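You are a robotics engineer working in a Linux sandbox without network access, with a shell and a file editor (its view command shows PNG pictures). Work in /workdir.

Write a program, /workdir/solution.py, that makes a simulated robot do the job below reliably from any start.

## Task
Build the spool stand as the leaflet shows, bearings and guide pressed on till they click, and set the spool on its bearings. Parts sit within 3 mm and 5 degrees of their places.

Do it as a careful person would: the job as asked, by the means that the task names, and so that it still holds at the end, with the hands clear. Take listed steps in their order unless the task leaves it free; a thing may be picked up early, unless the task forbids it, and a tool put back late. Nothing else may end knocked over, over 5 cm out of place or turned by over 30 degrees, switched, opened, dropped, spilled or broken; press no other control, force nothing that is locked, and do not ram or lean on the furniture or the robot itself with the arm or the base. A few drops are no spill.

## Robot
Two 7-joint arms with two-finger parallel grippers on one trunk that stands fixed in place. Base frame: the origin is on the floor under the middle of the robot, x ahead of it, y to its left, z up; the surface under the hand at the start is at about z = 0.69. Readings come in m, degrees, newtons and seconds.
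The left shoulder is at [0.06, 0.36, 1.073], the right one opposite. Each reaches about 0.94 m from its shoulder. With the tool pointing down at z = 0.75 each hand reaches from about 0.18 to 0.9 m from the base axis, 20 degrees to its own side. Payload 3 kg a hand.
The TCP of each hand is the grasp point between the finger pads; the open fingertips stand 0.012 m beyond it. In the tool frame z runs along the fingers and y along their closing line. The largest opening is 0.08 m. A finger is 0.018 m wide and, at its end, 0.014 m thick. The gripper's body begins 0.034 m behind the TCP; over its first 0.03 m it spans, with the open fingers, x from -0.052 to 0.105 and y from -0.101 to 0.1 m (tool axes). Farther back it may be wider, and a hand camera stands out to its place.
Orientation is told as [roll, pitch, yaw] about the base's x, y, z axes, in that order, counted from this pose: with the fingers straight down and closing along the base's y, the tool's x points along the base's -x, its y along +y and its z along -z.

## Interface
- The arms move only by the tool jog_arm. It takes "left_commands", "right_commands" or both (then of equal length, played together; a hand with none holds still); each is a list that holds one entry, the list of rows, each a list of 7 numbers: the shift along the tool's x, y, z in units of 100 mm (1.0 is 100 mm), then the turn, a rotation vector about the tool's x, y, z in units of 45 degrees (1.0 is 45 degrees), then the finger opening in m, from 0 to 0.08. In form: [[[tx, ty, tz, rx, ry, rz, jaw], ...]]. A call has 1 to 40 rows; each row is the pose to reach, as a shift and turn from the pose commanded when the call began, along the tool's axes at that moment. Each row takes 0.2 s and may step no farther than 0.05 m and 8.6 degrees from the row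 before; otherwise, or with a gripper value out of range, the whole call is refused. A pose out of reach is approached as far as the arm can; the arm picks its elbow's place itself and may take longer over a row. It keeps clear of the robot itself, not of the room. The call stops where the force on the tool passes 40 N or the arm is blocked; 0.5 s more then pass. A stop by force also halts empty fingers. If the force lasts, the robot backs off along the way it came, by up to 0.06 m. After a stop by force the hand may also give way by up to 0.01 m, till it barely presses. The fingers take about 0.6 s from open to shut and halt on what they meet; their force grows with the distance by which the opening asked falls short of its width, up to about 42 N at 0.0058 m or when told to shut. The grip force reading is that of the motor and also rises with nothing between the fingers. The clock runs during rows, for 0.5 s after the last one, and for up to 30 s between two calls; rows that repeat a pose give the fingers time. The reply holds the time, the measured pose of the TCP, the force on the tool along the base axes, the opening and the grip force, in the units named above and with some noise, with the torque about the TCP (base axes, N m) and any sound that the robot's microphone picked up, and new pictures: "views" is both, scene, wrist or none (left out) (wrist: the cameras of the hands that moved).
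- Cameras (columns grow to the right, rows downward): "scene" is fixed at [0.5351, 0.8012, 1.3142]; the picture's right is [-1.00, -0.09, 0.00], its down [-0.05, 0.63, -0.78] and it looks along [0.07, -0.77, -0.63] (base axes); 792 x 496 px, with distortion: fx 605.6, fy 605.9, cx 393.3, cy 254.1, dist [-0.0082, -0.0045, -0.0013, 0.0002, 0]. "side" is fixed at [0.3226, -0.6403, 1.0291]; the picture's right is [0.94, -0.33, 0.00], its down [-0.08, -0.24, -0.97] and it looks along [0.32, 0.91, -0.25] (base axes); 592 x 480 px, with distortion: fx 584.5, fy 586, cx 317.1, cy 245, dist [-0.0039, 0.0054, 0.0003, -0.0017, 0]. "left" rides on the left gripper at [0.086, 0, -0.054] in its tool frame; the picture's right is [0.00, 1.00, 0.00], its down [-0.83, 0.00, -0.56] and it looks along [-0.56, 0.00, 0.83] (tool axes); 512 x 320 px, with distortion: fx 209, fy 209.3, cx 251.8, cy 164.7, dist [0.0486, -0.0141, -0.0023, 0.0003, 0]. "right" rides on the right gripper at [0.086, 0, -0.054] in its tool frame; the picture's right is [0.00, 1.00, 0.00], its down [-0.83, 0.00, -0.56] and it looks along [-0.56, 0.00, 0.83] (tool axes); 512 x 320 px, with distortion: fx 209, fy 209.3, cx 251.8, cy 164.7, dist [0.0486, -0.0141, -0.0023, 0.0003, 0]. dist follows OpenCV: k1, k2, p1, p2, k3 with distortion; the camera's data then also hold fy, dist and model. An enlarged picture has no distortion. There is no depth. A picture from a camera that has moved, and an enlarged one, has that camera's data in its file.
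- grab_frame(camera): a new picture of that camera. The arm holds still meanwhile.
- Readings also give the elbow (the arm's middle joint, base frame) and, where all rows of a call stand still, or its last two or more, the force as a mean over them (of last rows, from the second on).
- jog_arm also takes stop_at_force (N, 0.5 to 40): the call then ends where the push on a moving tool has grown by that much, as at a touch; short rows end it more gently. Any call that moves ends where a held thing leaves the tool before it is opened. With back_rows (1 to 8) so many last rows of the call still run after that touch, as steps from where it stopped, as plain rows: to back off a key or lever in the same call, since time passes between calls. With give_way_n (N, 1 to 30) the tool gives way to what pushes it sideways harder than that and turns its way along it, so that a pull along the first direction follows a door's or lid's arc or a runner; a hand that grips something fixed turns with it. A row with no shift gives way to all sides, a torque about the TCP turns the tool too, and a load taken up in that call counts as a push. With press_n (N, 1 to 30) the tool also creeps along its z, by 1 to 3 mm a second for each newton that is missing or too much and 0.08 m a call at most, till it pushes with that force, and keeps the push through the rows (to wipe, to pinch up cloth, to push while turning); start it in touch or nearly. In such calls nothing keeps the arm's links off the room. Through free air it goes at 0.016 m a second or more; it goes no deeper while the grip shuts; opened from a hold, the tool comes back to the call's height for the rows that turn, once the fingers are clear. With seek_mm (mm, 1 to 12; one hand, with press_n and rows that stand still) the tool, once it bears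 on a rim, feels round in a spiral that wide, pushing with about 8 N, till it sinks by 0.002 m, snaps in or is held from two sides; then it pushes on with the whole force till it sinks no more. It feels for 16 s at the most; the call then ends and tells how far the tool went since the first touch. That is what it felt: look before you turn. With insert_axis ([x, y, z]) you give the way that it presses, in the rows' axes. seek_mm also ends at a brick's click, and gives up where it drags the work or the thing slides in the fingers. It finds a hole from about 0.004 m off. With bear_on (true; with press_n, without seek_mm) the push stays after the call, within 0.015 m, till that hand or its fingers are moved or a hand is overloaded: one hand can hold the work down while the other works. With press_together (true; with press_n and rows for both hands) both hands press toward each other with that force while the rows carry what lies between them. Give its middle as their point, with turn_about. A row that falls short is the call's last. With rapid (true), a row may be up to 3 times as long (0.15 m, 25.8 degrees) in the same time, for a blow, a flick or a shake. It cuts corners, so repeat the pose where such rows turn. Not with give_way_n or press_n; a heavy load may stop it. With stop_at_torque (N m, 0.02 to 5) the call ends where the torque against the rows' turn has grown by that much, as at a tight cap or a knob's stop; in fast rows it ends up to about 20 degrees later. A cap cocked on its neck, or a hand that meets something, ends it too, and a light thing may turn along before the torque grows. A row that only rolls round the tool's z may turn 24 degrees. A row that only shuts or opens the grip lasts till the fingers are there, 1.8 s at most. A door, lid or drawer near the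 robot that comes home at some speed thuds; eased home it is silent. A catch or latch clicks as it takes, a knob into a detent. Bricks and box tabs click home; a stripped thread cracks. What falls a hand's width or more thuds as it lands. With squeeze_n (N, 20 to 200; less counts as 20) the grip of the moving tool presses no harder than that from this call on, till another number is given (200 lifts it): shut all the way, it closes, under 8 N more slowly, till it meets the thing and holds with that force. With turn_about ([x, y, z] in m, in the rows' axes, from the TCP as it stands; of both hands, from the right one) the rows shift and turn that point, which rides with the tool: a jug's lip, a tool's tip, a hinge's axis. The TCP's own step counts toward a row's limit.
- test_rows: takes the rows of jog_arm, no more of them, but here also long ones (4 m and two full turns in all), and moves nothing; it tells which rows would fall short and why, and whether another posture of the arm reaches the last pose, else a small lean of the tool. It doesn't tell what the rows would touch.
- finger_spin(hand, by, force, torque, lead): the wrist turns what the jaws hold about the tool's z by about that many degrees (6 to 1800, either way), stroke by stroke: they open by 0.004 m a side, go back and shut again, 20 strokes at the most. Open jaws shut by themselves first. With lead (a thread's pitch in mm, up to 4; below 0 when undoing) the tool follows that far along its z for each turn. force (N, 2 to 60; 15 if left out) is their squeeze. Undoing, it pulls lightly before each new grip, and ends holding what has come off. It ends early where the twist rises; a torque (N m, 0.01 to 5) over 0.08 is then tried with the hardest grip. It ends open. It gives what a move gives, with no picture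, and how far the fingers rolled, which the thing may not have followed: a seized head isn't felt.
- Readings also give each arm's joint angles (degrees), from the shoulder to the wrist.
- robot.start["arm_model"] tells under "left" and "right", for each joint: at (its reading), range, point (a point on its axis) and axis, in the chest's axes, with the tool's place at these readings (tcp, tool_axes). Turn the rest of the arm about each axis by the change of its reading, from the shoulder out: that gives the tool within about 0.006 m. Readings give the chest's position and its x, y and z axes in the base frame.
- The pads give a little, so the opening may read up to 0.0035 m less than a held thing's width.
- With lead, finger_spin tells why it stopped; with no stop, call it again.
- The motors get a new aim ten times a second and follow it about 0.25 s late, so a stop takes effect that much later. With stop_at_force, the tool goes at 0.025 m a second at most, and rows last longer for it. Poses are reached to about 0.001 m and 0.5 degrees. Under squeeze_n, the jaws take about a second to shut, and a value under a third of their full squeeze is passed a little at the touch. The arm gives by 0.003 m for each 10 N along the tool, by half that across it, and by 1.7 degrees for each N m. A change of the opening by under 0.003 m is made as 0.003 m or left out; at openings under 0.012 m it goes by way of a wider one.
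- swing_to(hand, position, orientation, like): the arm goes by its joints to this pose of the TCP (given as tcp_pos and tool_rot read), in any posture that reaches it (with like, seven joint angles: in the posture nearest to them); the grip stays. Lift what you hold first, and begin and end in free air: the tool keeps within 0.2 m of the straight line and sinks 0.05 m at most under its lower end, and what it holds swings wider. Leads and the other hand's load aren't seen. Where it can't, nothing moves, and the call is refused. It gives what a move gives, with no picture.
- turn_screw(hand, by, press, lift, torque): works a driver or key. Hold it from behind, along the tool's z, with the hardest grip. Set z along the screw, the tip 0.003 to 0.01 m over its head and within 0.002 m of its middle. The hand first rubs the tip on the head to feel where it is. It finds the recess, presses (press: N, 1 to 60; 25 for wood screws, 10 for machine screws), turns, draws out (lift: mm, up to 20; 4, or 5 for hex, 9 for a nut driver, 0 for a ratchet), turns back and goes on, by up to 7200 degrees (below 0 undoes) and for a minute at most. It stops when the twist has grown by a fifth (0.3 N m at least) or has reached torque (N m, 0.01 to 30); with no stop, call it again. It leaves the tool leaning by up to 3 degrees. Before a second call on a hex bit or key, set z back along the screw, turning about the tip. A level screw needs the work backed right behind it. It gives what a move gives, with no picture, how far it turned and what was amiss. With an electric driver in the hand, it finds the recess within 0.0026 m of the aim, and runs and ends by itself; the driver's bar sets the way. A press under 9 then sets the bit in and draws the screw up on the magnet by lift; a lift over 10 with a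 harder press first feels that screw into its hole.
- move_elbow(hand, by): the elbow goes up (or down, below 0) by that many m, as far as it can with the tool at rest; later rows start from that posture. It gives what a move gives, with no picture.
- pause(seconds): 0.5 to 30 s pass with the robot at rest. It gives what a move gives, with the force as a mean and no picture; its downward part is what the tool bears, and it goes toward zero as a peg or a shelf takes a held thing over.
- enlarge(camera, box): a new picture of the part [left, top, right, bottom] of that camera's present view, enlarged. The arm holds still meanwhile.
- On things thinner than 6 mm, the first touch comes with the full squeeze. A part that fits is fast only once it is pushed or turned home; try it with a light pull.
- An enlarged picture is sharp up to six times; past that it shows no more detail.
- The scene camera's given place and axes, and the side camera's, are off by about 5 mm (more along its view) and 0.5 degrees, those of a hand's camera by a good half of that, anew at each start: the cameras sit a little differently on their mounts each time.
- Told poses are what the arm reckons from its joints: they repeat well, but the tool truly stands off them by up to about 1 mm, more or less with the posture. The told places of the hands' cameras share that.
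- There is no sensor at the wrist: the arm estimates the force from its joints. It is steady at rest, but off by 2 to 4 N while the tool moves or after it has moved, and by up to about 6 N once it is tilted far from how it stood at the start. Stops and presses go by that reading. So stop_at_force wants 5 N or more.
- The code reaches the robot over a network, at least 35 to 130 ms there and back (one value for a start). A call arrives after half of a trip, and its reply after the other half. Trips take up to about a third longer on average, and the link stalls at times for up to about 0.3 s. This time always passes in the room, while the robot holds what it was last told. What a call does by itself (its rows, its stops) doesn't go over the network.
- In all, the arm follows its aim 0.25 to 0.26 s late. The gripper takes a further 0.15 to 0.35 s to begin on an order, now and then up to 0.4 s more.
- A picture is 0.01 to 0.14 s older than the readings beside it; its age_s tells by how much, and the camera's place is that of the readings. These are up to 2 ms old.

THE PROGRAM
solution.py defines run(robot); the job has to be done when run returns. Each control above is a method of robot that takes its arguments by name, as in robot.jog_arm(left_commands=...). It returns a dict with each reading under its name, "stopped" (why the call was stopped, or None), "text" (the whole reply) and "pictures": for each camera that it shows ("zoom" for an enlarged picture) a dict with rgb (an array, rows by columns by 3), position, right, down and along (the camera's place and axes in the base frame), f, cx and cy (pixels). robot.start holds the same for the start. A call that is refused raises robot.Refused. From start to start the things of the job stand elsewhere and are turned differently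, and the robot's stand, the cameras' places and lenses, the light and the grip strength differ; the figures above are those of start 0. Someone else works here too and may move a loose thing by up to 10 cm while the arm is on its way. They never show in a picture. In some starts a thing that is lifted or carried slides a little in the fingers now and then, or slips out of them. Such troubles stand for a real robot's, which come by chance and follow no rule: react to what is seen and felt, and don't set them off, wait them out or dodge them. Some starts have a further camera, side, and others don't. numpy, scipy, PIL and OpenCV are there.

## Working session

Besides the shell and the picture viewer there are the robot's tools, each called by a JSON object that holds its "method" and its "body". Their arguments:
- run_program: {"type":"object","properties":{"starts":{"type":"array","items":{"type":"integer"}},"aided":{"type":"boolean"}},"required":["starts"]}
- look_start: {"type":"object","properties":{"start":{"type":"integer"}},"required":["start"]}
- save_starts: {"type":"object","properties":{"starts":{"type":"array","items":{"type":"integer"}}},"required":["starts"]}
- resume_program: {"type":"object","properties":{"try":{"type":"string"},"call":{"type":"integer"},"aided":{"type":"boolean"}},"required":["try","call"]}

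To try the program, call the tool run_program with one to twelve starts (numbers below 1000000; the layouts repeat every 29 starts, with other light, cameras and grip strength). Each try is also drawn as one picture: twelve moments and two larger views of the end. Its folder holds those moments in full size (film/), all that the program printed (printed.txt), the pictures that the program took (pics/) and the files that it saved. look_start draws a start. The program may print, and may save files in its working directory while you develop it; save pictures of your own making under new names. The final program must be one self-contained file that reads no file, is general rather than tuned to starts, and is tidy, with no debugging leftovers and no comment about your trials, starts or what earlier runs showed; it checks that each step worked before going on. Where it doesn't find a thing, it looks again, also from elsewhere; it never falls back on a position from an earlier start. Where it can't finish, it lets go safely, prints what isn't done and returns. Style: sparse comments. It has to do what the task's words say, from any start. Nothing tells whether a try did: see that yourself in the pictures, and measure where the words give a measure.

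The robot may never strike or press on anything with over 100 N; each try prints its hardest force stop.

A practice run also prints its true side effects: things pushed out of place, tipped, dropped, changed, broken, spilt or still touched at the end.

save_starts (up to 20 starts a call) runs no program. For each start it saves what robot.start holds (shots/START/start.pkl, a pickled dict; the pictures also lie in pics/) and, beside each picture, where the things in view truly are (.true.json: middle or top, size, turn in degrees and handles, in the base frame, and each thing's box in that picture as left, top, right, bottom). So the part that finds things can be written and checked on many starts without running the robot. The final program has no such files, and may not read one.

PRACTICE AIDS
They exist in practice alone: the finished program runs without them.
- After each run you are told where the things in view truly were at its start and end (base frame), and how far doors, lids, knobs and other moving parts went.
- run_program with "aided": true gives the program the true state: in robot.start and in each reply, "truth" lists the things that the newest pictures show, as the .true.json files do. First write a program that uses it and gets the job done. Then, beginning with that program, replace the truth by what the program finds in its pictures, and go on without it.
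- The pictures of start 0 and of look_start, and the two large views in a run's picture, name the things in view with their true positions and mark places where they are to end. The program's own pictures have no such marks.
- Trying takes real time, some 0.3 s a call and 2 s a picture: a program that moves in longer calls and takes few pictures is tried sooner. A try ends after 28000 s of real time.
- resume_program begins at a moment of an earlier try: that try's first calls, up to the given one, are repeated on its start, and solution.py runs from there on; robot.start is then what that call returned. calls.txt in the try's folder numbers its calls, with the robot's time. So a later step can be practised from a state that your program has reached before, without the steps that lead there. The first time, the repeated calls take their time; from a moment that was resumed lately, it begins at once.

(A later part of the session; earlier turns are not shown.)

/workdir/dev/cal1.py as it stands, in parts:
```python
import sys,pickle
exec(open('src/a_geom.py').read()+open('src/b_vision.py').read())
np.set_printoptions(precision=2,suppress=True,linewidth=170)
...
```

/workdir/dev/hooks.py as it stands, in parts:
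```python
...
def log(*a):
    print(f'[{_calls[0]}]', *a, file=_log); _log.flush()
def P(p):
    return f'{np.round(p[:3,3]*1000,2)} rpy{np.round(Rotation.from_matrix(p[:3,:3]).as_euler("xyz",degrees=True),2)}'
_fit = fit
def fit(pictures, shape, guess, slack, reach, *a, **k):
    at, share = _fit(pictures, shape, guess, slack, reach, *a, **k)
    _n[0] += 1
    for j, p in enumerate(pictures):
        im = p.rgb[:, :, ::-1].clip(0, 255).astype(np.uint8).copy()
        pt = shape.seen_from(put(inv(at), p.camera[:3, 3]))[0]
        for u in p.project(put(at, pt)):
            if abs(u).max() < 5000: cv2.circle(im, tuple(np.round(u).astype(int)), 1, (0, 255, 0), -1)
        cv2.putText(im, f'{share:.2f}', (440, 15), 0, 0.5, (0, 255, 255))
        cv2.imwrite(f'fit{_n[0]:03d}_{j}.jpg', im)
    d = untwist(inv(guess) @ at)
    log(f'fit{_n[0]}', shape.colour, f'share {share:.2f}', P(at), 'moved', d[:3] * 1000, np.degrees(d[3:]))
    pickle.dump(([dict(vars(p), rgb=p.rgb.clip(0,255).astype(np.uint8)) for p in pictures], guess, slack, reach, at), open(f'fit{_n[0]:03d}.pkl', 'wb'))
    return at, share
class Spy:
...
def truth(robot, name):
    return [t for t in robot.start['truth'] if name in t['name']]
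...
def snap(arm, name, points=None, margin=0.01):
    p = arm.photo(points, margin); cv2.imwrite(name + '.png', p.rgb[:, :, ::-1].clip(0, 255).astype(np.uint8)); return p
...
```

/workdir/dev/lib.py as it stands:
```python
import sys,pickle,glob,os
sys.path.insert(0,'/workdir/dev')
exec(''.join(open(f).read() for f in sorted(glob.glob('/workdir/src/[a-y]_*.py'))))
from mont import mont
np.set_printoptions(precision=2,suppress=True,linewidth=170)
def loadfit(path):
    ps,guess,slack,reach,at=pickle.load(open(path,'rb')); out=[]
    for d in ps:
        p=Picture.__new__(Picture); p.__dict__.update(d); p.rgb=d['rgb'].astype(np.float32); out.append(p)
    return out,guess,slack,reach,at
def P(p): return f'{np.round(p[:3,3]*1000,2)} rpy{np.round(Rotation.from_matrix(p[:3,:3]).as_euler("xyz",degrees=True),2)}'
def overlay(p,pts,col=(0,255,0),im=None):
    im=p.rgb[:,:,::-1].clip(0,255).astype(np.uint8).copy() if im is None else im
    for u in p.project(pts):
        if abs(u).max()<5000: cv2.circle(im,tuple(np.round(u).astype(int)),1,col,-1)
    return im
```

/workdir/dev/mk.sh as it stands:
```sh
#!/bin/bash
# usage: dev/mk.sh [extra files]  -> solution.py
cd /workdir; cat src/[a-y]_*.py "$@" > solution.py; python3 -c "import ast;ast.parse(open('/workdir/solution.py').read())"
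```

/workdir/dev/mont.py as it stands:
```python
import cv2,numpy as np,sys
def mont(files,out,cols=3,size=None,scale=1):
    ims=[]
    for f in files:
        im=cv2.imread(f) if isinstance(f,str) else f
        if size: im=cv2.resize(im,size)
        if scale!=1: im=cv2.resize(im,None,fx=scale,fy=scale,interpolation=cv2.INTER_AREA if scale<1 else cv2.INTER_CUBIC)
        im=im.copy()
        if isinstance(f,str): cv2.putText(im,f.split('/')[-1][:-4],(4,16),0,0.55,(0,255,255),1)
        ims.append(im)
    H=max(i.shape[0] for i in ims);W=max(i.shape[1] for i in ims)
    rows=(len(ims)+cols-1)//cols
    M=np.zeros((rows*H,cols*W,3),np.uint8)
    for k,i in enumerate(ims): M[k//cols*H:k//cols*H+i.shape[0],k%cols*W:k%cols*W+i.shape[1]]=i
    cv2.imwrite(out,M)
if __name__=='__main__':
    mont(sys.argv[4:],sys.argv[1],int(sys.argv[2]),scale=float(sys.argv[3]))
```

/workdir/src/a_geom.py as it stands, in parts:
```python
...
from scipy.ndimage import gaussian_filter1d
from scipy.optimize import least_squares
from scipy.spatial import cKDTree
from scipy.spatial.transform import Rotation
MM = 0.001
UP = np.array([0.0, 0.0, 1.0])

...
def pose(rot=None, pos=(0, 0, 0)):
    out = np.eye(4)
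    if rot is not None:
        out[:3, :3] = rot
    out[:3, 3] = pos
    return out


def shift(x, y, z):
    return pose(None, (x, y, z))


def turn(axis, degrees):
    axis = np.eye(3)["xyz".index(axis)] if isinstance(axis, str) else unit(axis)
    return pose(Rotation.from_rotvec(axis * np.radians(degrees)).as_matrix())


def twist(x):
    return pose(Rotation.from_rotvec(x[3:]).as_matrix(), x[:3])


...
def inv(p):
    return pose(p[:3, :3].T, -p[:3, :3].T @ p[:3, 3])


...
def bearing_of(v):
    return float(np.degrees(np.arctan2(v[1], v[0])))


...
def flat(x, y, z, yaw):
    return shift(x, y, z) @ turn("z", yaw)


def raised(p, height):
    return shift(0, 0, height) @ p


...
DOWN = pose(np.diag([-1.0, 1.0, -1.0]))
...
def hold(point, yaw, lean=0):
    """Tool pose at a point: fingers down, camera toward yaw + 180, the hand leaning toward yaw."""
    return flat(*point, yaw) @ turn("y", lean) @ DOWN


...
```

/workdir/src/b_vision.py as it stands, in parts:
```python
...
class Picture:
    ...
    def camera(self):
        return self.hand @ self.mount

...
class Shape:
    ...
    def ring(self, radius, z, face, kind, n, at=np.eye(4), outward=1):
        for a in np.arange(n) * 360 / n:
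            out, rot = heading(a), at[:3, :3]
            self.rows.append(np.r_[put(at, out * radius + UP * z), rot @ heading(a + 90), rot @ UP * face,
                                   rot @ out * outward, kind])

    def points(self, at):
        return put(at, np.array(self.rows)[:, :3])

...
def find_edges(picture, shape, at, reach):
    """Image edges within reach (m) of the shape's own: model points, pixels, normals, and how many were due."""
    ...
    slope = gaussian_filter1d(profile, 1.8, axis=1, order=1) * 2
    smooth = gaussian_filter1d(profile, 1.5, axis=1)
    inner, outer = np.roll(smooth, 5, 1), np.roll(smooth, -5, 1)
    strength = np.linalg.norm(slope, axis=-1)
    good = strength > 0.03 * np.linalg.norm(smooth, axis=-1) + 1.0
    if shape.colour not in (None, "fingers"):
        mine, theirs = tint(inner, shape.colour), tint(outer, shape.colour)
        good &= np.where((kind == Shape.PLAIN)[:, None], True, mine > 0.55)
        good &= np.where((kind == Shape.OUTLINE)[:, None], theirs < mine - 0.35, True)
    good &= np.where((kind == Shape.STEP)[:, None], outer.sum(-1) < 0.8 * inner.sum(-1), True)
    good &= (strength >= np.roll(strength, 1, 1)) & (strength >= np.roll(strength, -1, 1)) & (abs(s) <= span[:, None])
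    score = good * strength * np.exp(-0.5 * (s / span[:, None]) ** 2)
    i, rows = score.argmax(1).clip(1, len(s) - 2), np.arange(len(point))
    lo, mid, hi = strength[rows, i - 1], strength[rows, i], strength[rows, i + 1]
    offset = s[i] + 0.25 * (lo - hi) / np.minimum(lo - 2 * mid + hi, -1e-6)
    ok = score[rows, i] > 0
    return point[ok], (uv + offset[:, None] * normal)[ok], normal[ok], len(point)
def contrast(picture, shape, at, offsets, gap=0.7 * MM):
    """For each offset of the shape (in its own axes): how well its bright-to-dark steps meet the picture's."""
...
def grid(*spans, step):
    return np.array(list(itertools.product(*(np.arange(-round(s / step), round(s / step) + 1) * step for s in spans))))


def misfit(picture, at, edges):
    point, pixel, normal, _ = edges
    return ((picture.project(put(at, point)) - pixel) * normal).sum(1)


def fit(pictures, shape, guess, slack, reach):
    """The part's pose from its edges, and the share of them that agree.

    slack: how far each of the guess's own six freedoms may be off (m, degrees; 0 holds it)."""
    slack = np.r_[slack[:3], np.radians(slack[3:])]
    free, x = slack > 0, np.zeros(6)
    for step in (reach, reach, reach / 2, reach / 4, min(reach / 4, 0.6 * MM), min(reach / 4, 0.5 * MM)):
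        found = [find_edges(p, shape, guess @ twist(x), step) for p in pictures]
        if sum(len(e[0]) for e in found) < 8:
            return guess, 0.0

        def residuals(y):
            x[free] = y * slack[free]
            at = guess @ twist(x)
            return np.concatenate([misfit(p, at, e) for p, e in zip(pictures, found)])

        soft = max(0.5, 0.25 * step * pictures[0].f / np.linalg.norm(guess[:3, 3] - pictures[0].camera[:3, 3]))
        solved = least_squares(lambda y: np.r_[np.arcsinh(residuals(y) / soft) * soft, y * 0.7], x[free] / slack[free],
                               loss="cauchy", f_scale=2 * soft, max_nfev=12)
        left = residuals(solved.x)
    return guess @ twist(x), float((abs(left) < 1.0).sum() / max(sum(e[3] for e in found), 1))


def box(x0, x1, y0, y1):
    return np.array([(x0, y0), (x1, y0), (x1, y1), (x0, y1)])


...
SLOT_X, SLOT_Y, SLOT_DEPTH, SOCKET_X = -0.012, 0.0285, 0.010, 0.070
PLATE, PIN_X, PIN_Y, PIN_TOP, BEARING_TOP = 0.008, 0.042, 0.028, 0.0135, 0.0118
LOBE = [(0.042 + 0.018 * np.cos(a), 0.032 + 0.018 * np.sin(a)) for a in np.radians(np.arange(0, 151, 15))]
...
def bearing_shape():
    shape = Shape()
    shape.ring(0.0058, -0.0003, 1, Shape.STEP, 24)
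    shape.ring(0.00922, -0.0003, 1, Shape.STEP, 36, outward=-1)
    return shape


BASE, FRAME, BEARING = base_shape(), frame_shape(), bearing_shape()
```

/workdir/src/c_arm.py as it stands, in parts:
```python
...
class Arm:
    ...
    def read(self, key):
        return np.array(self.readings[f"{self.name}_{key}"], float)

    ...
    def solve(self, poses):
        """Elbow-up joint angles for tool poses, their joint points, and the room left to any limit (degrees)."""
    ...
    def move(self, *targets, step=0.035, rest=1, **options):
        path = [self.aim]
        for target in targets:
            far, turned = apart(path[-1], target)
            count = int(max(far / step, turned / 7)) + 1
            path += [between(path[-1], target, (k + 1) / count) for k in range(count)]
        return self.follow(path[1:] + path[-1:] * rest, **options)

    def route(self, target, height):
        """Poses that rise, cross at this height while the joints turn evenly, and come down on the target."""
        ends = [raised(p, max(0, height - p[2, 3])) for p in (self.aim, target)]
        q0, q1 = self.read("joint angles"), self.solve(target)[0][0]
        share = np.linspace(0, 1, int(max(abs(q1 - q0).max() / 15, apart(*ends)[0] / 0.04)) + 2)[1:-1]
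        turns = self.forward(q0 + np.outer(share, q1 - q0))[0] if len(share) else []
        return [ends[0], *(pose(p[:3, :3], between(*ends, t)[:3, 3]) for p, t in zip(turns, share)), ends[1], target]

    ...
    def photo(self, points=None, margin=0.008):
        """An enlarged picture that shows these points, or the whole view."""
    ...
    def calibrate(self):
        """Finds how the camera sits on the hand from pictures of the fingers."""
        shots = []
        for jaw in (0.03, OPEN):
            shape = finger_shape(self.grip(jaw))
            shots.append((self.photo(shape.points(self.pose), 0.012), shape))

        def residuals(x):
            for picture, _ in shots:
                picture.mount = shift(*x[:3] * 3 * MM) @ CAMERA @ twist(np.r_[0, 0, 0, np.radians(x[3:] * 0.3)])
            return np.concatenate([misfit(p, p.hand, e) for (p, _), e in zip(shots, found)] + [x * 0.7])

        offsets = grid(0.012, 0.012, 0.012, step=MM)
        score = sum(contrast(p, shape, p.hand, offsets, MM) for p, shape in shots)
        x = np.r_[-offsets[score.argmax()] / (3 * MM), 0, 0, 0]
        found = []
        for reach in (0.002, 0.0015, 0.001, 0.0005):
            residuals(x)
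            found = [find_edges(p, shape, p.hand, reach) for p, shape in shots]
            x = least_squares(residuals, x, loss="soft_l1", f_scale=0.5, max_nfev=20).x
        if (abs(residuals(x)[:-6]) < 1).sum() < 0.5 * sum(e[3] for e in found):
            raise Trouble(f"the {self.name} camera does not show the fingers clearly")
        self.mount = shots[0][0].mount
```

View /workdir/pics/a.png

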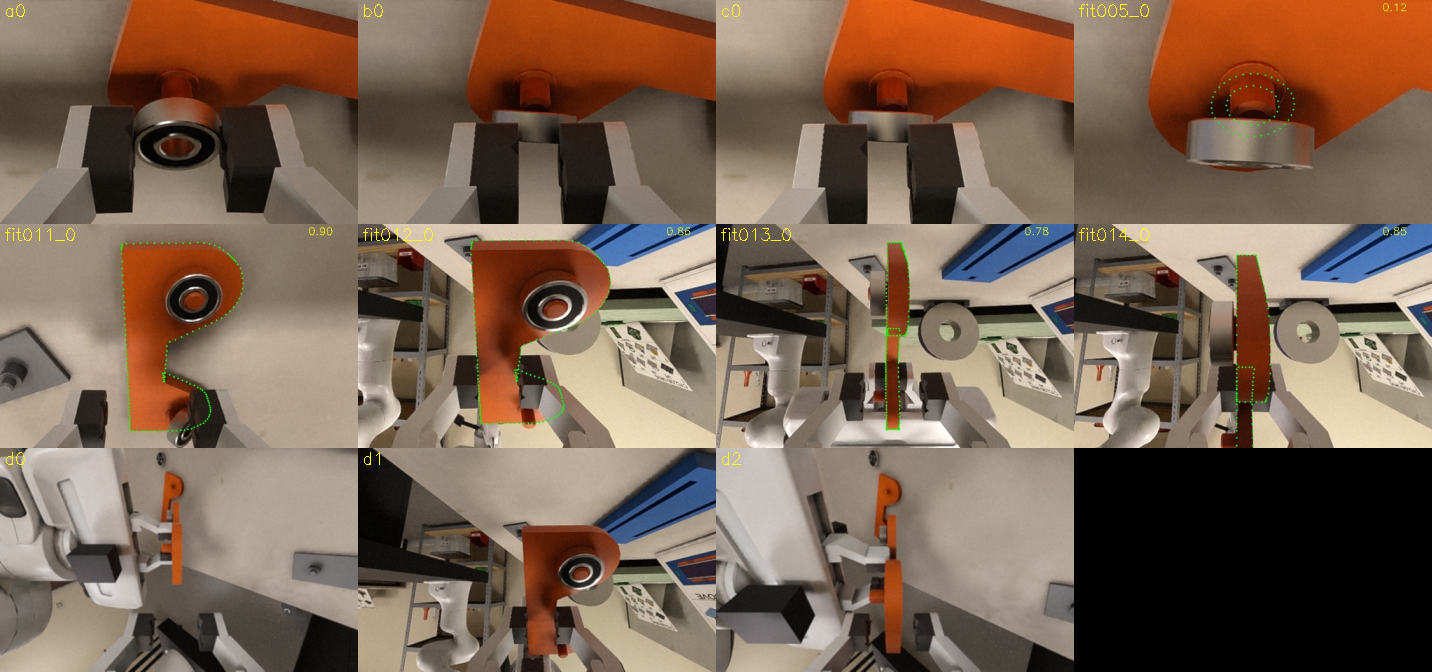

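```bash
cd /workdir; python3 - <<'EOF'
s=open('src/b_vision.py').read()
a=s.index('def fit('); b=s.index('def box(')
s=s[:a]+'''def refine(residuals, x, soft):
    """Robust Gauss-Newton steps on x, which is scaled so that its prior is 0 give or take 1."""
    for _ in range(4):
        r = residuals(x)
        jac = np.stack([(residuals(x + step) - r) / 0.01 for step in np.eye(len(x)) * 0.01], 1)
        weight = min(1, 60 / len(r)) / (soft ** 2 + r ** 2)
        x = x - np.linalg.solve(jac.T * weight @ jac + np.eye(len(x)), jac.T * weight @ r + x)
    return x


def fit(picture, shape, guess, slack, reach):
    """The part's pose from its edges, and the share of them that agree.

    slack: how far each of the guess's own six freedoms may be off (m, degrees; 0 holds it)."""
    slack, x = np.r_[slack[:3], np.radians(slack[3:])], np.zeros(6)
    scale = picture.f / np.linalg.norm(shape.points(guess).mean(0) - picture.camera[:3, 3])
    for step in (reach, reach, reach / 2, reach / 4, 0.5 * MM, 0.4 * MM):
        edges = find_edges(picture, shape, guess @ twist(x * slack), step)
        if len(edges[0]) < 8:
            return guess, 0.0
        x = refine(lambda y: misfit(picture, guess @ twist(y * slack), edges), x, max(0.5, 0.25 * step * scale))
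    at = guess @ twist(x * slack)
    return at, float((abs(misfit(picture, at, edges)) < max(1, 0.2 * MM * scale)).sum() / edges[3])


'''+s[b:]
open('src/b_vision.py','w').write(s)
s=open('src/c_arm.py').read()
s=s.replace("for (p, _), e in zip(shots, found)] + [x * 0.7])","for (p, _), e in zip(shots, found)])")
s=s.replace('''            x = least_squares(residuals, x, loss="soft_l1", f_scale=0.5, max_nfev=20).x
        if (abs(residuals(x)[:-6]) < 1)''','''            x = refine(residuals, x, 1.0)
        if (abs(residuals(x)) < 1)''')
open('src/c_arm.py','w').write(s)
s=open('src/a_geom.py').read()
s=s.replace("from scipy.optimize import least_squares\n","")
open('src/a_geom.py','w').write(s)
s=open('dev/hooks.py').read()
s=s.replace("def fit(pictures, shape, guess, slack, reach, *a, **k):\n    at, share = _fit(pictures,","def fit(picture, shape, guess, slack, reach, *a, **k):\n    pictures = [picture]\n    at, share = _fit(picture,")
open('dev/hooks.py','w').write(s)
EOF
cat > dev/t1.py <<'EOF'
from lib import *
ims=[]
for run,ns in(('010',(1,2,6,7)),('011',(1,2,6,7,10))):
  for n in ns:
    (p,),g,sl,re,at=loadfit(f'runs/{run}_start0/fit{n:03d}.pkl')
    off=grid(0.008,0.008,0,step=0.5*MM); sc=contrast(p,BEARING,g,off); g=g@shift(*off[sc.argmax()])
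    at,s=fit(p,BEARING,g,sl,0.001); print(run,n,sc.max().round(2),off[sc.argmax()]*1000,round(s,2),P(at),P(inv(p.hand)@at))
    e=find_edges(p,BEARING,g,0.001); im=overlay(p,BEARING.points(at))
    for u in e[1]: cv2.circle(im,tuple(np.round(u).astype(int)),1,(0,0,255),-1)
    ims.append(im[40:280,130:380])
mont(ims,'pics/a.png',5)
EOF
python3 dev/t1.py
```

```text
010 1 0.99 [-0.5  0.5  0. ] 0.97 [526.17 106.66 709.93] rpy[0. 0. 0.] [ 1.14  0.52 25.07] rpy[179.99   0.04 -89.86]
010 2 1.0 [0. 1. 0.] 0.89 [582.16 188.23 721.47] rpy[0.19 1.07 0.16] [-1.94  0.03  6.93] rpy[-179.79   -1.05  -90.  ]
010 6 0.99 [0.5 0.5 0. ] 0.97 [532.98  54.25 709.44] rpy[0. 0. 0.] [ 3.24 -1.47 11.26] rpy[-179.93   -0.03  -89.85]
010 7 0.36 [0. 8. 0.] 0.41 [503.31 213.87 724.28] rpy[ 0.81 -0.41  0.18] [-5.37  0.46  4.23] rpy[-179.3     0.52  -90.  ]
011 1 0.99 [0.  0.5 0. ] 0.95 [526.32 106.59 709.78] rpy[0. 0. 0.] [ 1.8   0.7  24.41] rpy[179.8   -0.07 -89.97]
011 2 0.7 [ 0.  -0.5  0. ] 0.55 [582.26 187.79 721.9 ] rpy[ 0.42 -2.94 -0.11] [-1.29 -0.54  5.31] rpy[-179.61    2.81  -89.99]
011 6 1.0 [0.  0.5 0. ] 0.95 [532.95  53.99 709.79] rpy[0. 0. 0.] [ 1.53  0.93 25.81] rpy[179.95   0.05 -89.94]
011 7 0.99 [-0.5  0.   0. ] 0.9 [501.89 209.13 722.08] rpy[0.38 1.48 0.06] [-1.12 -0.02  5.52] rpy[-179.66   -1.17  -89.9 ]
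011 10 0.96 [0. 0. 0.] 0.97 [502.57 205.46 706.86] rpy[  0.07   0.15 -15.43] [ 3.28 -0.7  30.44] rpy[-179.81   -0.15  -74.81]
```

View /workdir/pics/a.png

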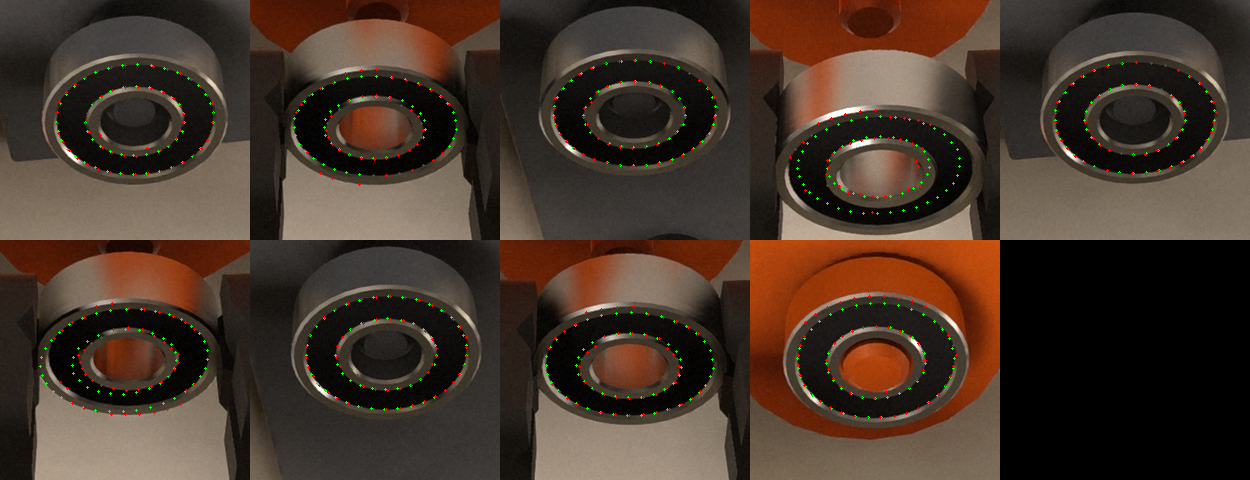

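```bash
cd /workdir; python3 - <<'EOF'
s=open('src/b_vision.py').read()
s=s.replace("shape.ring(0.0058,","shape.ring(0.00586,").replace("shape.ring(0.00922,","shape.ring(0.00931,").replace("0.0135, 0.0118","0.0135, 0.0125")
s=s.replace("theirs < mine - 0.35, True)","theirs < mine - 0.35, theirs > 0.1)")
open('src/b_vision.py','w').write(s)
s=open('src/a_geom.py').read()
s=s.replace('''def twist(x):''','''def facing(x, z, pos):
    return pose(np.stack([x, np.cross(z, x), z], 1), pos)


def twist(x):''').replace("UP = np.array([0.0, 0.0, 1.0])","X, Y, UP = np.eye(3)")
open('src/a_geom.py','w').write(s)
EOF
cat >> dev/hooks.py <<'EOF'
def resumed(robot, n):
    robot = Spy(robot); s = pickle.load(open(f'/workdir/shots/{n}/start.pkl', 'rb'))
    robot.start = {**s, **{k: v for k, v in robot.start.items() if k != 'pictures'}}
    return robot
EOF
cat > dev/x_ins.py <<'EOF'

def run(robot):
    robot=resumed(robot,0); readings=dict(robot.start)
    L,R=Arm(robot,'left',readings),Arm(robot,'right',readings)
    L.mount,R.mount,H=pickle.load(open('/workdir/runs/011_start0/state.pkl','rb')); L.jaw=0
    B=flat(0.7047,0.129,0.706,-111); SEAT=facing(X,-Y,(SLOT_X,SLOT_Y,0))
    L.move(*L.route(raised(B@SEAT@inv(H),0.015),0.82),rest=2)
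    for dx,dy,dyaw in((0,0,0),(0,0.6,0),(0,-1.2,0),(1,0,0),(0,0,0.7)):
        p=L.photo(FRAME.points(L.pose@H)); F,_=fit(p,FRAME,p.hand@H,(0.002,0.002,0.001,1,1,2),0.003); H=inv(p.hand)@F; log('in hand',P(inv(H)))
        p=L.photo(BASE.points(B)); B,_=fit(p,BASE,B,(0.003,0.003,0.002,0.5,0.5,2),0.004)
        t=B@shift(dx*MM,dy*MM,0)@SEAT@turn('y',dyaw)@inv(H)
        L.move(raised(t,0.008)); L.move(raised(t,0.002),step=0.002); log('off',dx,dy,dyaw,P(inv(B@SEAT)@L.pose@H))
        L.move(raised(t,-0.016),step=0.001,stop_at_force=7); log('END',P(inv(B@SEAT)@L.pose@H))
        L.move(raised(L.aim,t[2,3]+0.015-L.pose[2,3]),step=0.005,rest=2)
EOF
dev/mk.sh dev/hooks.py dev/x_ins.py; cat > dev/last.sh <<'EOF'
#!/bin/bash
cd /workdir; d=$(ls -dt runs/* | head -1); echo $d; sed 's/  */ /g' $d/log.txt | cut -c1-${1:-230}
EOF
chmod +x dev/last.sh
```

```text
(no output)
```

{"method": "resume_program", "body": {"try": "011_start0", "call": 80}}

```text
start 0: the program ran to its end; ended at 155 s after 31 calls; force stops 0; side effects: sp frame0 is still touched; picture: runs/012_start0/film.png
truly, at the start (base frame, m): stand base middle [0.706, 0.13, 0.698], turned -111.0 degrees; side frame middle [0.541, 0.195, 0.699], turned -16.0 degrees; side frame middle [0.603, 0.361, 0.699], turned 157.0 degrees; sample spool middle [0.668, -0.139, 0.766], turned -11.0 degrees; ball bearing middle [0.527, 0.108, 0.705], turned -82.0 degrees; ball bearing middle [0.534, 0.056, 0.705], turned -82.0 degrees; ball bearing middle [0.541, 0.003, 0.705], turned -82.0 degrees; ball bearing middle [0.548, -0.049, 0.705], turned -82.0 degrees; filament guide middle [0.555, -0.102, 0.733], turned -82.0 degrees; spool cradle middle [0.668, -0.139, 0.698], turned -11.0 degrees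; peg board middle [0.541, 0.003, 0.699], turned -82.0 degrees
truly, at the end (base frame, m): stand base middle [0.706, 0.13, 0.698], turned -111.0 degrees; side frame middle [0.73, 0.131, 0.745], turned -110.0 degrees; side frame middle [0.603, 0.361, 0.699], turned 157.0 degrees; sample spool middle [0.668, -0.139, 0.766], turned -11.0 degrees; ball bearing middle [0.691, 0.372, 0.693], turned 81.0 degrees; ball bearing middle [0.741, 0.171, 0.748], turned -109.0 degrees; ball bearing middle [0.541, 0.003, 0.705], turned -82.0 degrees; ball bearing middle [0.548, -0.049, 0.705], turned -82.0 degrees; filament guide middle [0.555, -0.102, 0.733], turned -82.0 degrees; leaflet middle [0.969, 0.079, 0.823], turned -97.0 degrees; peg board middle [0.54, 0.003, 0.699], turned -82.0 degrees; spool cradle middle [0.668, -0.139, 0.698], turned -11.0 degrees; roller middle [0.765, -0.539, 0.749], turned -90.0 degrees; roller middle [0.771, -0.591, 0.749], turned -90.0 degrees
```

```bash
cd /workdir; dev/last.sh; d=$(ls -dt runs/* | head -1); python3 dev/mont.py pics/a.png 2 1 $d/fit00[12]_0.jpg
```

```text
runs/012_start0
[1] jog l t=123.8 [735.8 130.8 744.6] [ -0.2 0.2 -110.9] F [-0.4 0.1 -0.1] w 0.007 
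[2] fit1 orange share 0.85 [735.76 131.38 722.71] rpy[ 89.88 -0.92 -110.92] moved [-0.72 1.27 0.6 ] [-0.06 -0.08 0.78]
[2] in hand [ 0.88 21.88 -0.2 ] rpy[-89.82 0.02 178.9 ]
[3] fit2 blue share 0.66 [705.42 127.5 706.53] rpy[ 0.19 -0.36 -110.75] moved [1.15 1.21 0.53] [ 0.19 -0.36 0.25]
[4] jog l t=125.1 [736.1 127.9 737.1] [ 0. 0.9 -110.9] F [-1.3 0.1 -0.5] w 0.007 
[5] jog l t=126.7 [736.5 128.1 731.1] [ 0. 0.9 -110.9] F [-0.2 -0.4 -0.3] w 0.007 
[5] off 0 0 0 [-0.36 2.66 -0.23] rpy[-0.02 -0.13 -0.16]
[6] jog l t=128.6 [736.7 127.5 729.2] [ 0.1 0.2 -111. ] F [-1.1 -0.6 -0.6] w 0.007 {'stop_at_force': 7} stopped in row 7 (left hand): touch
[6] END [ 0.38 0.75 -0.66] rpy[ 0.08 -0.23 0.54]
[7] jog l t=130.2 [736.2 127.9 743.3] [ -0.1 0.7 -111. ] F [ 0. -0.5 -0.2] w 0.007 
[8] fit3 orange share 0.87 [736.28 128.54 721.55] rpy[ 89.86 -0.81 -110.96] moved [ 0.07 0.14 -0.04] [-0.15 0.04 0.33]
[8] in hand [ 0.93 21.74 -0.1 ] rpy[-89.98 0.05 178.57]
[9] fit4 blue share 0.65 [705.62 127.81 706.77] rpy[ 0.3 -0.45 -110.7 ] moved [-0.37 0.08 0.24] [ 0.11 -0.09 0.06]
[10] jog l t=131.4 [736.3 128.3 736.7] [ 0.1 1.3 -110.5] F [-0.5 0.2 0.2] w 0.007 
[11] jog l t=132.8 [736.2 128.4 730.1] [ 0.1 1.3 -110.5] F [-0.3 0.4 0.2] w 0.007 
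[11] off 0 0.6 0 [-0.22 1.53 0.15] rpy[-0.18 0.25 -0.33]
[12] jog l t=134.8 [737. 129.6 728.8] [ 0.1 1.3 -110.5] F [-0.7 2.7 2.4] w 0.007 {'stop_at_force': 7} stopped in row 7 (left hand): touch
[12] END [-1.64 0.24 -0.16] rpy[-0.18 0.25 -0.33]
[13] jog l t=136.4 [736.3 128.2 744.2] [ 0.1 1.3 -110.5] F [ 0.2 -1.1 -1.1] w 0.007 
[14] fit5 orange share 0.75 [736.55 129.05 722.81] rpy[ 90.11 -0.5 -110.5 ] moved [-0.01 0.35 0.01] [-0.03 -0.02 0.35]
[14] in hand [ 1.07 21.38 -0.11] rpy[-90. 0.03 178.22]
[15] fit6 blue share 0.64 [705.6 127.9 706.97] rpy[ 0.4 -0.55 -110.7 ] moved [-0.07 -0.05 0.19] [ 0.1 -0.1 -0. ]
[16] jog l t=137.7 [734.2 127.8 736.2] [ 0.4 1.5 -111. ] F [-1.3 -0.8 0.4] w 0.007 
[17] jog l t=139.1 [734.3 127.3 730.1] [ 0.4 1.5 -111. ] F [ 0. -1.6 -0.5] w 0.007 
[17] off 0 -1.2 0 [1.47 1.66 1.38] rpy[-0. -0.28 -0.27]
[18] jog l t=140.8 [735.2 126.7 729.8] [ 0.4 1.2 -111. ] F [-0.3 -0.8 0.5] w 0.007 {'stop_at_force': 7} stopped in row 5 (left hand): touch
[18] END [1.82 1.34 0.33] rpy[-0. -0.28 0.03]
[19] jog l t=142.4 [734.3 127.3 743.1] [ 0.4 1.3 -111. ] F [-0.1 0.9 -1.9] w 0.007 
[20] fit7 orange share 0.75 [734.62 128.1 721.71] rpy[ 90.34 -0.6 -110.91] moved [0.01 0. 0.01] [-0.01 0.04 0.09]
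[20] in hand [ 1.08 21.38 -0.11] rpy[-90.01 0.07 178.14]
[21] fit8 blue share 0.68 [705.73 127.98 706.69] rpy[ 0.43 -0.54 -110.69] moved [-0.13 0.09 -0.28] [0.03 0.02 0.02]
[22] jog l t=143.6 [735.2 128.2 735.6] [ 0.4 1.3 -110.5] F [ 0.8 0. -0.8] w 0.007 
[23] jog l t=145.0 [735.4 128. 730. ] [ 0.4 1.3 -110.5] F [-0.2 0.9 -0.5] w 0.007 
[23] off 1 0 0 [0.65 1.82 0.7 ] rpy[-0.04 0.25 0.03]
[24] jog l t=147.2 [735.9 128.2 728.1] [ 0.4 1.1 -110.5] F [ 0.1 0.6 -0.2] w 0.007 {'stop_at_force': 7} stopped in row 8 (left hand): touch
[24] END [ 0.34 -0.08 0.32] rpy[-0.04 0.25 0.23]
[25] jog l t=149.0 [735.4 127.9 743.1] [ 0.6 1.4 -110.5] F [-0.3 0.1 -1.7] w 0.007 
[26] fit9 orange share 0.77 [735.66 128.29 721.4 ] rpy[ 90.38 -1.65 -110.4 ] moved [ 0.45 -0.32 -0.02] [-0.12 0.06 1.17]
[26] in hand [ 1.08 21.67 -0.04] rpy[-90.13 0.12 176.96]
[27] fit10 blue share 0.67 [705.43 128.09 706.55] rpy[ 0.42 -0.5 -110.51] moved [ 0.01 -0.32 -0.13] [-0.01 0.04 0.18]
[28] jog l t=150.2 [735.7 127.9 736.8] [ 0.5 2.8 -110. ] F [-1. 0.5 -0.8] w 0.007 
[29] jog l t=151.8 [734.5 128. 730.6] [ 0.5 2.8 -110. ] F [-0.7 0.2 -1. ] w 0.007 
[29] off 0 0 0.7 [0.93 2.26 1.13] rpy[-0.04 0.61 -0.27]
[30] jog l t=153.8 [735.6 127.5 729.2] [ 0.8 2.6 -110.1] F [-0.3 -0.1 1.5] w 0.007 {'stop_at_force': 7} stopped in row 7 (left hand): touch
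[30] END [ 1.07 0.85 -0.18] rpy[ 0.26 0.49 -0.06]
[31] jog l t=155.4 [734.5 127.9 742.9] [ 0.8 2.8 -110.1] F [-0.6 -0.7 -1.2] w 0.007 
```

View /workdir/pics/a.png

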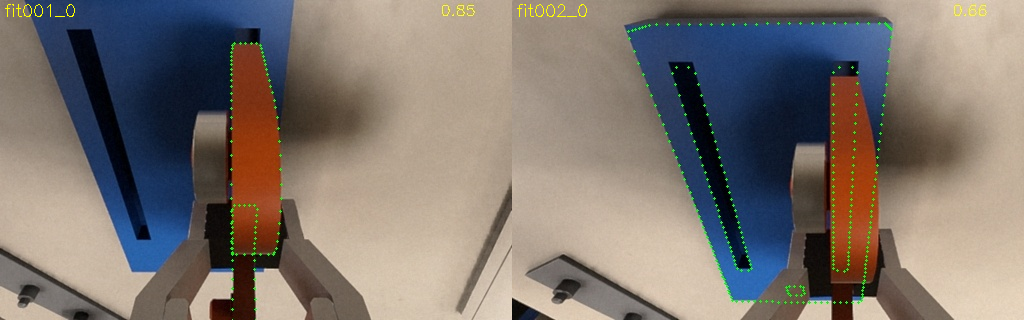

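```bash
cd /workdir; cat > dev/x_ins.py <<'EOF'

def run(robot):
    robot=resumed(robot,0); readings=dict(robot.start)
    L,R=Arm(robot,'left',readings),Arm(robot,'right',readings)
    L.mount,R.mount,H=pickle.load(open('/workdir/runs/011_start0/state.pkl','rb')); L.jaw=0; H0=H
    B=flat(0.7047,0.129,0.706,-111); SEAT=facing(X,-Y,(SLOT_X,SLOT_Y,0))
    L.move(*L.route(raised(B@SEAT@inv(H),0.015),0.82),rest=2)
    e,r=-1,-1; V=np.array([e*0.06,0,r*0.004])
    for dx,dy,dz,dyaw in((0,0,0,0),(1,1,0,0),(-1,-1,0,0),(1,-1,1,0.7),(-1,1,-1,-0.7),(0,0,0,0)):
        p=L.photo(FRAME.points(L.pose@H)); F,_=fit(p,FRAME,p.hand@H,(0.002,0.002,0.001,1,1,2),0.003); H=inv(p.hand)@F; log('in hand',P(inv(H)))
        p=L.photo(BASE.points(B)); B,_=fit(p,BASE,flat(*B[:3,3],bearing_of(B[:3,0])),(0.003,0.003,0.002,0.5,0.5,2),0.004)
        S=B@shift(dx*MM,dy*MM,dz*MM)@SEAT@turn('y',dyaw)
        def at(du,dw,y,roll,pitch): return S@shift(*V+np.array([e*du,y,r*dw])*MM)@turn('x',r*roll)@turn('z',-e*pitch)@shift(*-V)@inv(H)
        L.move(at(-2.5,-2.5,5,12,4)); log('off',dx,dy,dz,dyaw)
        L.move(at(-2.5,-2.5,-1.2,12,4),step=0.0015,touching=True,rest=0)
        L.move(at(1.3,1.2,-2.2,12,4),step=0.001,touching=True,rest=0)
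        L.move(*[at(1.3,1.2,-2.2-2.3*k/6,12-2*k,4) for k in range(1,7)],touching=True,rest=0)
        L.move(*[at(1.3,1.0,-4.5-1.5*k/6,0,4-k/1.5) for k in range(1,7)],touching=True,rest=0); log('MID',P(inv(B@SEAT)@L.pose@H))
        L.move(at(1.0,0.8,-18,0,0),step=0.001,stop_at_force=10); log('END',P(inv(B@SEAT)@L.pose@H))
        L.move(raised(L.aim,at(0,0,15,0,0)[2,3]-L.pose[2,3]),step=0.003,rest=2)
EOF
dev/mk.sh dev/hooks.py dev/x_ins.py
```

```text
(no output)
```

{"method": "resume_program", "body": {"try": "011_start0", "call": 80}}

```text
start 0: the program ran to its end; ended at 206 s after 55 calls; force stops 0; side effects: sp frame0 is still touched; picture: runs/013_start0/film.png
truly, at the start (base frame, m): stand base middle [0.706, 0.13, 0.698], turned -111.0 degrees; side frame middle [0.541, 0.195, 0.699], turned -16.0 degrees; side frame middle [0.603, 0.361, 0.699], turned 157.0 degrees; sample spool middle [0.668, -0.139, 0.766], turned -11.0 degrees; ball bearing middle [0.527, 0.108, 0.705], turned -82.0 degrees; ball bearing middle [0.534, 0.056, 0.705], turned -82.0 degrees; ball bearing middle [0.541, 0.003, 0.705], turned -82.0 degrees; ball bearing middle [0.548, -0.049, 0.705], turned -82.0 degrees; filament guide middle [0.555, -0.102, 0.733], turned -82.0 degrees; spool cradle middle [0.668, -0.139, 0.698], turned -11.0 degrees; peg board middle [0.541, 0.003, 0.699], turned -82.0 degrees
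truly, at the end (base frame, m): stand base middle [0.707, 0.131, 0.698], turned -111.0 degrees; side frame middle [0.734, 0.133, 0.746], turned -111.0 degrees; side frame middle [0.603, 0.361, 0.699], turned 157.0 degrees; sample spool middle [0.668, -0.139, 0.766], turned -11.0 degrees; ball bearing middle [0.691, 0.372, 0.693], turned 81.0 degrees; ball bearing middle [0.746, 0.174, 0.749], turned -111.0 degrees; ball bearing middle [0.541, 0.003, 0.705], turned -82.0 degrees; ball bearing middle [0.548, -0.049, 0.705], turned -82.0 degrees; filament guide middle [0.555, -0.102, 0.733], turned -82.0 degrees; leaflet middle [0.969, 0.079, 0.823], turned -97.0 degrees; peg board middle [0.54, 0.003, 0.699], turned -82.0 degrees; spool cradle middle [0.668, -0.139, 0.698], turned -11.0 degrees; roller middle [0.765, -0.539, 0.749], turned -90.0 degrees; roller middle [0.771, -0.591, 0.749], turned -90.0 degrees
```

```bash
cd /workdir; dev/last.sh 170 | grep -v "orange share" | sed 's/jog l t=[0-9.]*//'
```

```text
runs/013_start0
[1]  [735.2 130.2 743.9] [ -0.3 0.4 -111.1] F [0.4 0.3 0.2] w 0.0067 
[2] in hand [ 1.51 24.44 -0.15] rpy[-90.43 0.24 175.86]
[3] fit2 blue share 0.67 [705.19 127.77 706.38] rpy[ 0.2 -0.29 -110.79] moved [0.98 0.9 0.38] [ 0.2 -0.29 0.22]
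[4]  [738.2 125.3 740.7] [ -11.4 -0.2 -111.1] F [ 0.4 -1.3 0.5] w 0.0067 
[4] off 0 0 0 0
[5]  [739.1 125.4 734.4] [ -11.3 -0.1 -111.1] F [-0.6 0.3 1. ] w 0.0067 
[6]  [743.4 127.8 733.7] [ -11.4 -0.1 -110.9] F [-3. 0.2 0.5] w 0.0067 
[7]  [737.6 130.3 731.3] [ 0.7 -0.2 -111. ] F [0.4 0.7 1.1] w 0.0067 
[8]  [737.5 128.3 725.7] [ 0.6 3.5 -111. ] F [-0.5 1.7 1. ] w 0.0067 
[8] MID [-1.22 -5.18 -1.42] rpy[-0.01 0.02 0.35]
[9]  [737.5 129. 722.6] [ 0.7 3.2 -111.1] F [-1.4 0.6 0.4] w 0.0067 {'stop_at_force': 10} stopped in row 10 (left hand): touch
[9] END [-1.77 -8.28 -1.21] rpy[ 0.08 -0.09 0.65]
[10]  [736.6 128.2 745.2] [ 0.5 3.7 -111.1] F [-0.1 0.9 -0.4] w 0.0067 
[11] in hand [ 1.13 25.71 0.11] rpy[-91.16 0.34 176.41]
[12] fit4 blue share 0.64 [705.36 127.68 705.93] rpy[ -0.02 -0.12 -111.03] moved [ 0.02 0.19 -0.46] [-0.02 -0.12 -0.25]
[13]  [738.9 124.3 740.4] [ -10.9 -0.1 -111. ] F [ 0.3 -1.2 -0.2] w 0.0067 
[13] off 1 1 0 0
[14]  [739.5 123.7 735.2] [ -10.9 0. -111. ] F [ 0.2 -0.2 0. ] w 0.0067 
[15]  [743.1 126.5 734.1] [ -11. 0. -110.9] F [-0.5 0. 0.3] w 0.0067 
[16]  [738.3 128.6 731.5] [ 0.9 0.2 -111.3] F [-0.3 -1. -0.3] w 0.0067 
[17]  [737.2 126.6 724.9] [ 0.8 4. -111.5] F [-0.3 -1.2 -0.3] w 0.0067 
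[17] MID [ 0.25 -6.69 -1.57] rpy[-0.32 -0.11 -0.54]
[18]  [737.4 126.8 722.9] [ 0.8 3.8 -111.6] F [-1.8 0.1 -0.7] w 0.0067 {'stop_at_force': 10} stopped in row 9 (left hand): touch
[18] END [ 0.07 -8.7 -1.68] rpy[-0.33 -0.21 -0.34]
[19]  [737. 126.8 746.3] [ 0.8 4. -111.5] F [-0.5 0.1 -2.1] w 0.0067 
[20] in hand [ 1.1 26.22 0.12] rpy[-91.42 0.31 176.18]
[21] fit6 blue share 0.64 [706.02 126.05 705.97] rpy[ -0. -0.14 -111.45] moved [1.29 1.2 0.04] [-0. -0.14 -0.42]
[22]  [739.1 126. 741.3] [ -10.3 -0.3 -111.5] F [ 0.5 -1. -0.2] w 0.0067 
[22] off -1 -1 0 0
[23]  [739.3 125.6 735.6] [ -10.3 -0.1 -111.5] F [0.5 0. 2.1] w 0.0067 
[24]  [743.2 127.1 733.3] [ -10.3 -0.3 -111.6] F [ 0.5 -1. -0.4] w 0.0067 
[25]  [737.9 129.9 732.1] [ 1.5 -0.3 -111.6] F [-1.7 0. -0.1] w 0.0067 
[26]  [737.4 127.8 725.7] [ 1.7 4. -111.3] F [1.1 0. 0.4] w 0.0067 
[26] MID [-2.31 -6.45 -0.31] rpy[ 0.3 0.44 -0.32]
[27]  [737.3 128.3 722.8] [ 1.8 3.5 -111.3] F [-0.2 1.7 1.4] w 0.0067 {'stop_at_force': 10} stopped in row 10 (left hand): touch
[27] END [-2.52 -9.36 -0.08] rpy[0.4 0.43 0.19]
[28]  [736.8 127.3 746.8] [ 1.5 4. -111.4] F [ 0.2 -1.3 -0.2] w 0.0067 
[29] in hand [ 1.02 26.34 0.2 ] rpy[-91.68 0.44 176.29]
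[30] fit8 blue share 0.64 [705.63 126.32 705.95] rpy[ -0. -0.16 -111.06] moved [-0.11 -0.47 -0.02] [-0. -0.16 0.39]
[31]  [738.2 123.1 742.3] [ -10.6 -0.1 -111. ] F [0.8 0.4 0.2] w 0.0067 
[31] off 1 -1 1 0.7
[32]  [738. 122.8 736.3] [ -10.6 0. -111. ] F [-0.2 -0.1 0.8] w 0.0067 
[33]  [742.5 125.5 734.7] [ -10.6 -0.1 -111. ] F [1.1 0. 0.2] w 0.0067 
[34]  [736.5 127.3 732.9] [ 1.4 -0.3 -111.1] F [-0.2 0.3 0.2] w 0.0067 
[35]  [736.5 125.9 730.3] [ 1.3 3.6 -111.1] F [-4.6 2. 5.8] w 0.0067 
[35] MID [ 0.32 -1.96 -0.49] rpy[-0.35 0.43 -0.05]
[36]  [736.5 126.2 728.6] [ 1.4 3.6 -111. ] F [-0.2 -0.1 -0.3] w 0.0067 {'stop_at_force': 10} stopped in row 8 (left hand): touch
[36] END [ 0.04 -3.66 -0.43] rpy[-0.25 0.52 -0.05]
[37]  [735.5 126.1 747.6] [ 1.4 3.7 -111. ] F [-1.7 0.6 -1.4] w 0.0067 
[38] in hand [ 1.6 27.47 0.33] rpy[-91.63 0.38 171.59]
[39] fit10 blue share 0.63 [705.12 127.05 706.13] rpy[ 0.16 -0.25 -110.74] moved [-0.49 -0.74 0.18] [ 0.16 -0.25 0.32]
[40]  [738.6 125.2 741.6] [ -10.3 4.3 -112.7] F [0.5 0.2 0.6] w 0.0067 
[40] off -1 1 -1 -0.7
[41]  [739.5 125.2 735.5] [ -10.2 4.4 -112.8] F [1.8 0.3 0.2] w 0.0067 
[42]  [743.9 127.1 735.1] [ -10.3 4.5 -112.6] F [ 0.1 -0.7 1.6] w 0.0067 
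[43]  [737.3 129.8 732.1] [ 2. 4.4 -111.7] F [-0.3 -0.5 0.7] w 0.0067 
[44]  [737.2 128.2 726.1] [ 1.7 8.4 -111.5] F [-0.6 -1. -1.3] w 0.0067 
[44] MID [-2.07 -7.52 -1.47] rpy[-0.04 -0.39 -0.24]
[45]  [737.5 128.3 723.4] [ 1.8 8. -111.5] F [-1.2 0.4 -0.3] w 0.0067 {'stop_at_force': 10} stopped in row 10 (left hand): touch
[45] END [ -2.09 -10.23 -1.75] rpy[ 0.06 -0.41 0.16]
[46]  [736.8 128.1 746.8] [ 1.6 8.4 -111.5] F [-1.6 -0.1 -1.6] w 0.0067 
[47] in hand [ 1.57 27.27 0.3 ] rpy[-91.8 0.44 171.99]
[48] fit12 blue share 0.68 [706.24 128.85 706.23] rpy[ 0.12 -0.31 -111.21] moved [-2.08 0.41 0.1 ] [ 0.11 -0.31 -0.46]
[49]  [738.9 126.6 741.9] [ -10. 4. -112.9] F [-0.6 -0.3 0.8] w 0.0067 
[49] off 0 0 0 0
[50]  [739.4 126.5 736.5] [ -10. 4. -112.9] F [ 0.2 -0.9 0.4] w 0.0067 
[51]  [743.3 128.3 735.2] [ -10.2 4. -112.7] F [-0.9 -0.7 -0.1] w 0.0067 
[52]  [737.5 131.1 732.5] [ 1.8 4. -111.8] F [0.3 0.9 0.5] w 0.0067 
[53]  [737.3 129.4 727.2] [ 1.9 8.4 -111.7] F [-0.5 0.5 2.5] w 0.0067 
[53] MID [-1.54 -6.28 -0.62] rpy[ 0.05 -0.07 -0.7 ]
[54]  [737.6 129.5 723.4] [ 2. 8. -111.7] F [0.1 1.3 0.8] w 0.0067 {'stop_at_force': 10} stopped in row 13 (left hand): touch
[54] END [ -1.57 -10.09 -0.91] rpy[ 0.14 -0.09 -0.3 ]
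[55]  [737.8 129.7 747.9] [ 2. 8. -111.7] F [ 0.6 1.1 -0.8] w 0.0067 
```

```bash
cd /workdir; cat > dev/x_look.py <<'EOF'

def run(robot):
    robot=Spy(robot); readings=dict(robot.start)
    L,R=Arm(robot,'left',readings),Arm(robot,'right',readings); out={}
    R.move(hold((0.5,-0.2,1.0),0,15)); R.calibrate()
    t=truth(robot,'spool')[0]; c=np.array(t['centre']); yaw=t['yaw']; log(t)
    def sh(a,n,pts,m): p=snap(a,n,pts,m); out[n]=vars(p)
    for k,(dy,lean) in enumerate(((0,0),(180,30),(180,55))):
        g=hold(c,yaw+dy,lean)@shift(0,0,-0.11)
        R.move(*R.route(g,0.95),rest=2); sh(R,f's{k}',c,0.09)
    R.move(*R.route(hold(c+(-0.05,0.12,0.15),-90),0.95),rest=2); sh(R,'s3',c,0.09)
    R.move(*R.route(hold((0.45,-0.42,1.0),-20),1.0))
    L.move(flat(0.56,0.25,0.95,0)@turn('y',15)@DOWN); L.calibrate()
    t=truth(robot,'guide')[0]; c=np.array(t['centre']); yaw=t['yaw']; log(t)
    for k,(dy,lean) in enumerate(((90,0),(0,0),(-90,20))):
        L.move(*L.route(hold(c+UP*0.075,yaw+dy,lean),0.88),rest=2); sh(L,f'g{k}',[c-UP*0.04,c+UP*0.04],0.015)
    pickle.dump(out,open('out.pkl','wb'))
EOF
dev/mk.sh dev/hooks.py dev/x_look.py
```

```text
(no output)
```

{"method": "run_program", "body": {"starts": [25], "aided": true}}

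```text
start 25: the program crashed; ended at 6 s after 5 calls; force stops 0; side effects: none; picture: runs/014_start25/film.png
truly, at the start (base frame, m): stand base middle [0.782, 0.087, 0.698], turned 108.0 degrees; side frame middle [0.595, 0.349, 0.699], turned -70.0 degrees; side frame middle [0.645, 0.085, 0.699], turned -90.0 degrees; sample spool middle [0.762, -0.17, 0.766], turned 0.0 degrees; ball bearing middle [0.546, 0.029, 0.705], turned -91.0 degrees; ball bearing middle [0.546, -0.024, 0.705], turned -91.0 degrees; ball bearing middle [0.545, -0.077, 0.705], turned -91.0 degrees; ball bearing middle [0.544, -0.13, 0.705], turned -91.0 degrees; filament guide middle [0.544, -0.183, 0.733], turned -91.0 degrees; spool cradle middle [0.762, -0.17, 0.698], turned 0.0 degrees; peg board middle [0.545, -0.077, 0.699], turned -91.0 degrees; roller middle [0.815, -0.589, 0.749], turned -90.0 degrees
truly, at the end (base frame, m): stand base middle [0.782, 0.087, 0.698], turned 108.0 degrees; side frame middle [0.595, 0.349, 0.699], turned -70.0 degrees; side frame middle [0.645, 0.085, 0.699], turned -90.0 degrees; sample spool middle [0.762, -0.17, 0.766], turned 0.0 degrees; ball bearing middle [0.546, 0.029, 0.705], turned -91.0 degrees; ball bearing middle [0.546, -0.024, 0.705], turned -91.0 degrees; ball bearing middle [0.545, -0.077, 0.705], turned -91.0 degrees; ball bearing middle [0.544, -0.13, 0.705], turned -91.0 degrees; filament guide middle [0.544, -0.183, 0.733], turned -91.0 degrees; peg board middle [0.545, -0.077, 0.699], turned -91.0 degrees; spool cradle middle [0.762, -0.17, 0.698], turned 0.0 degrees
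Traceback (most recent call last):
  File "solution.py", line 623, in run
    R.move(hold((0.5,-0.2,1.0),0,15)); R.calibrate()
                                       ~~~~~~~~~~~^^
  File "solution.py", line 479, in calibrate
    residuals(x)
    ~~~~~~~~~^^^
  File "solution.py", line 472, in residuals
    return np.concatenate([misfit(p, p.hand, e) for (p, _), e in zip(shots, found)])
           ~~~~~~~~~~~~~~^^^^^^^^^^^^^^^^^^^^^^^^^^^^^^^^^^^^^^^^^^^^^^^^^^^^^^^^^^^
ValueError: need at least one array to concatenate
```

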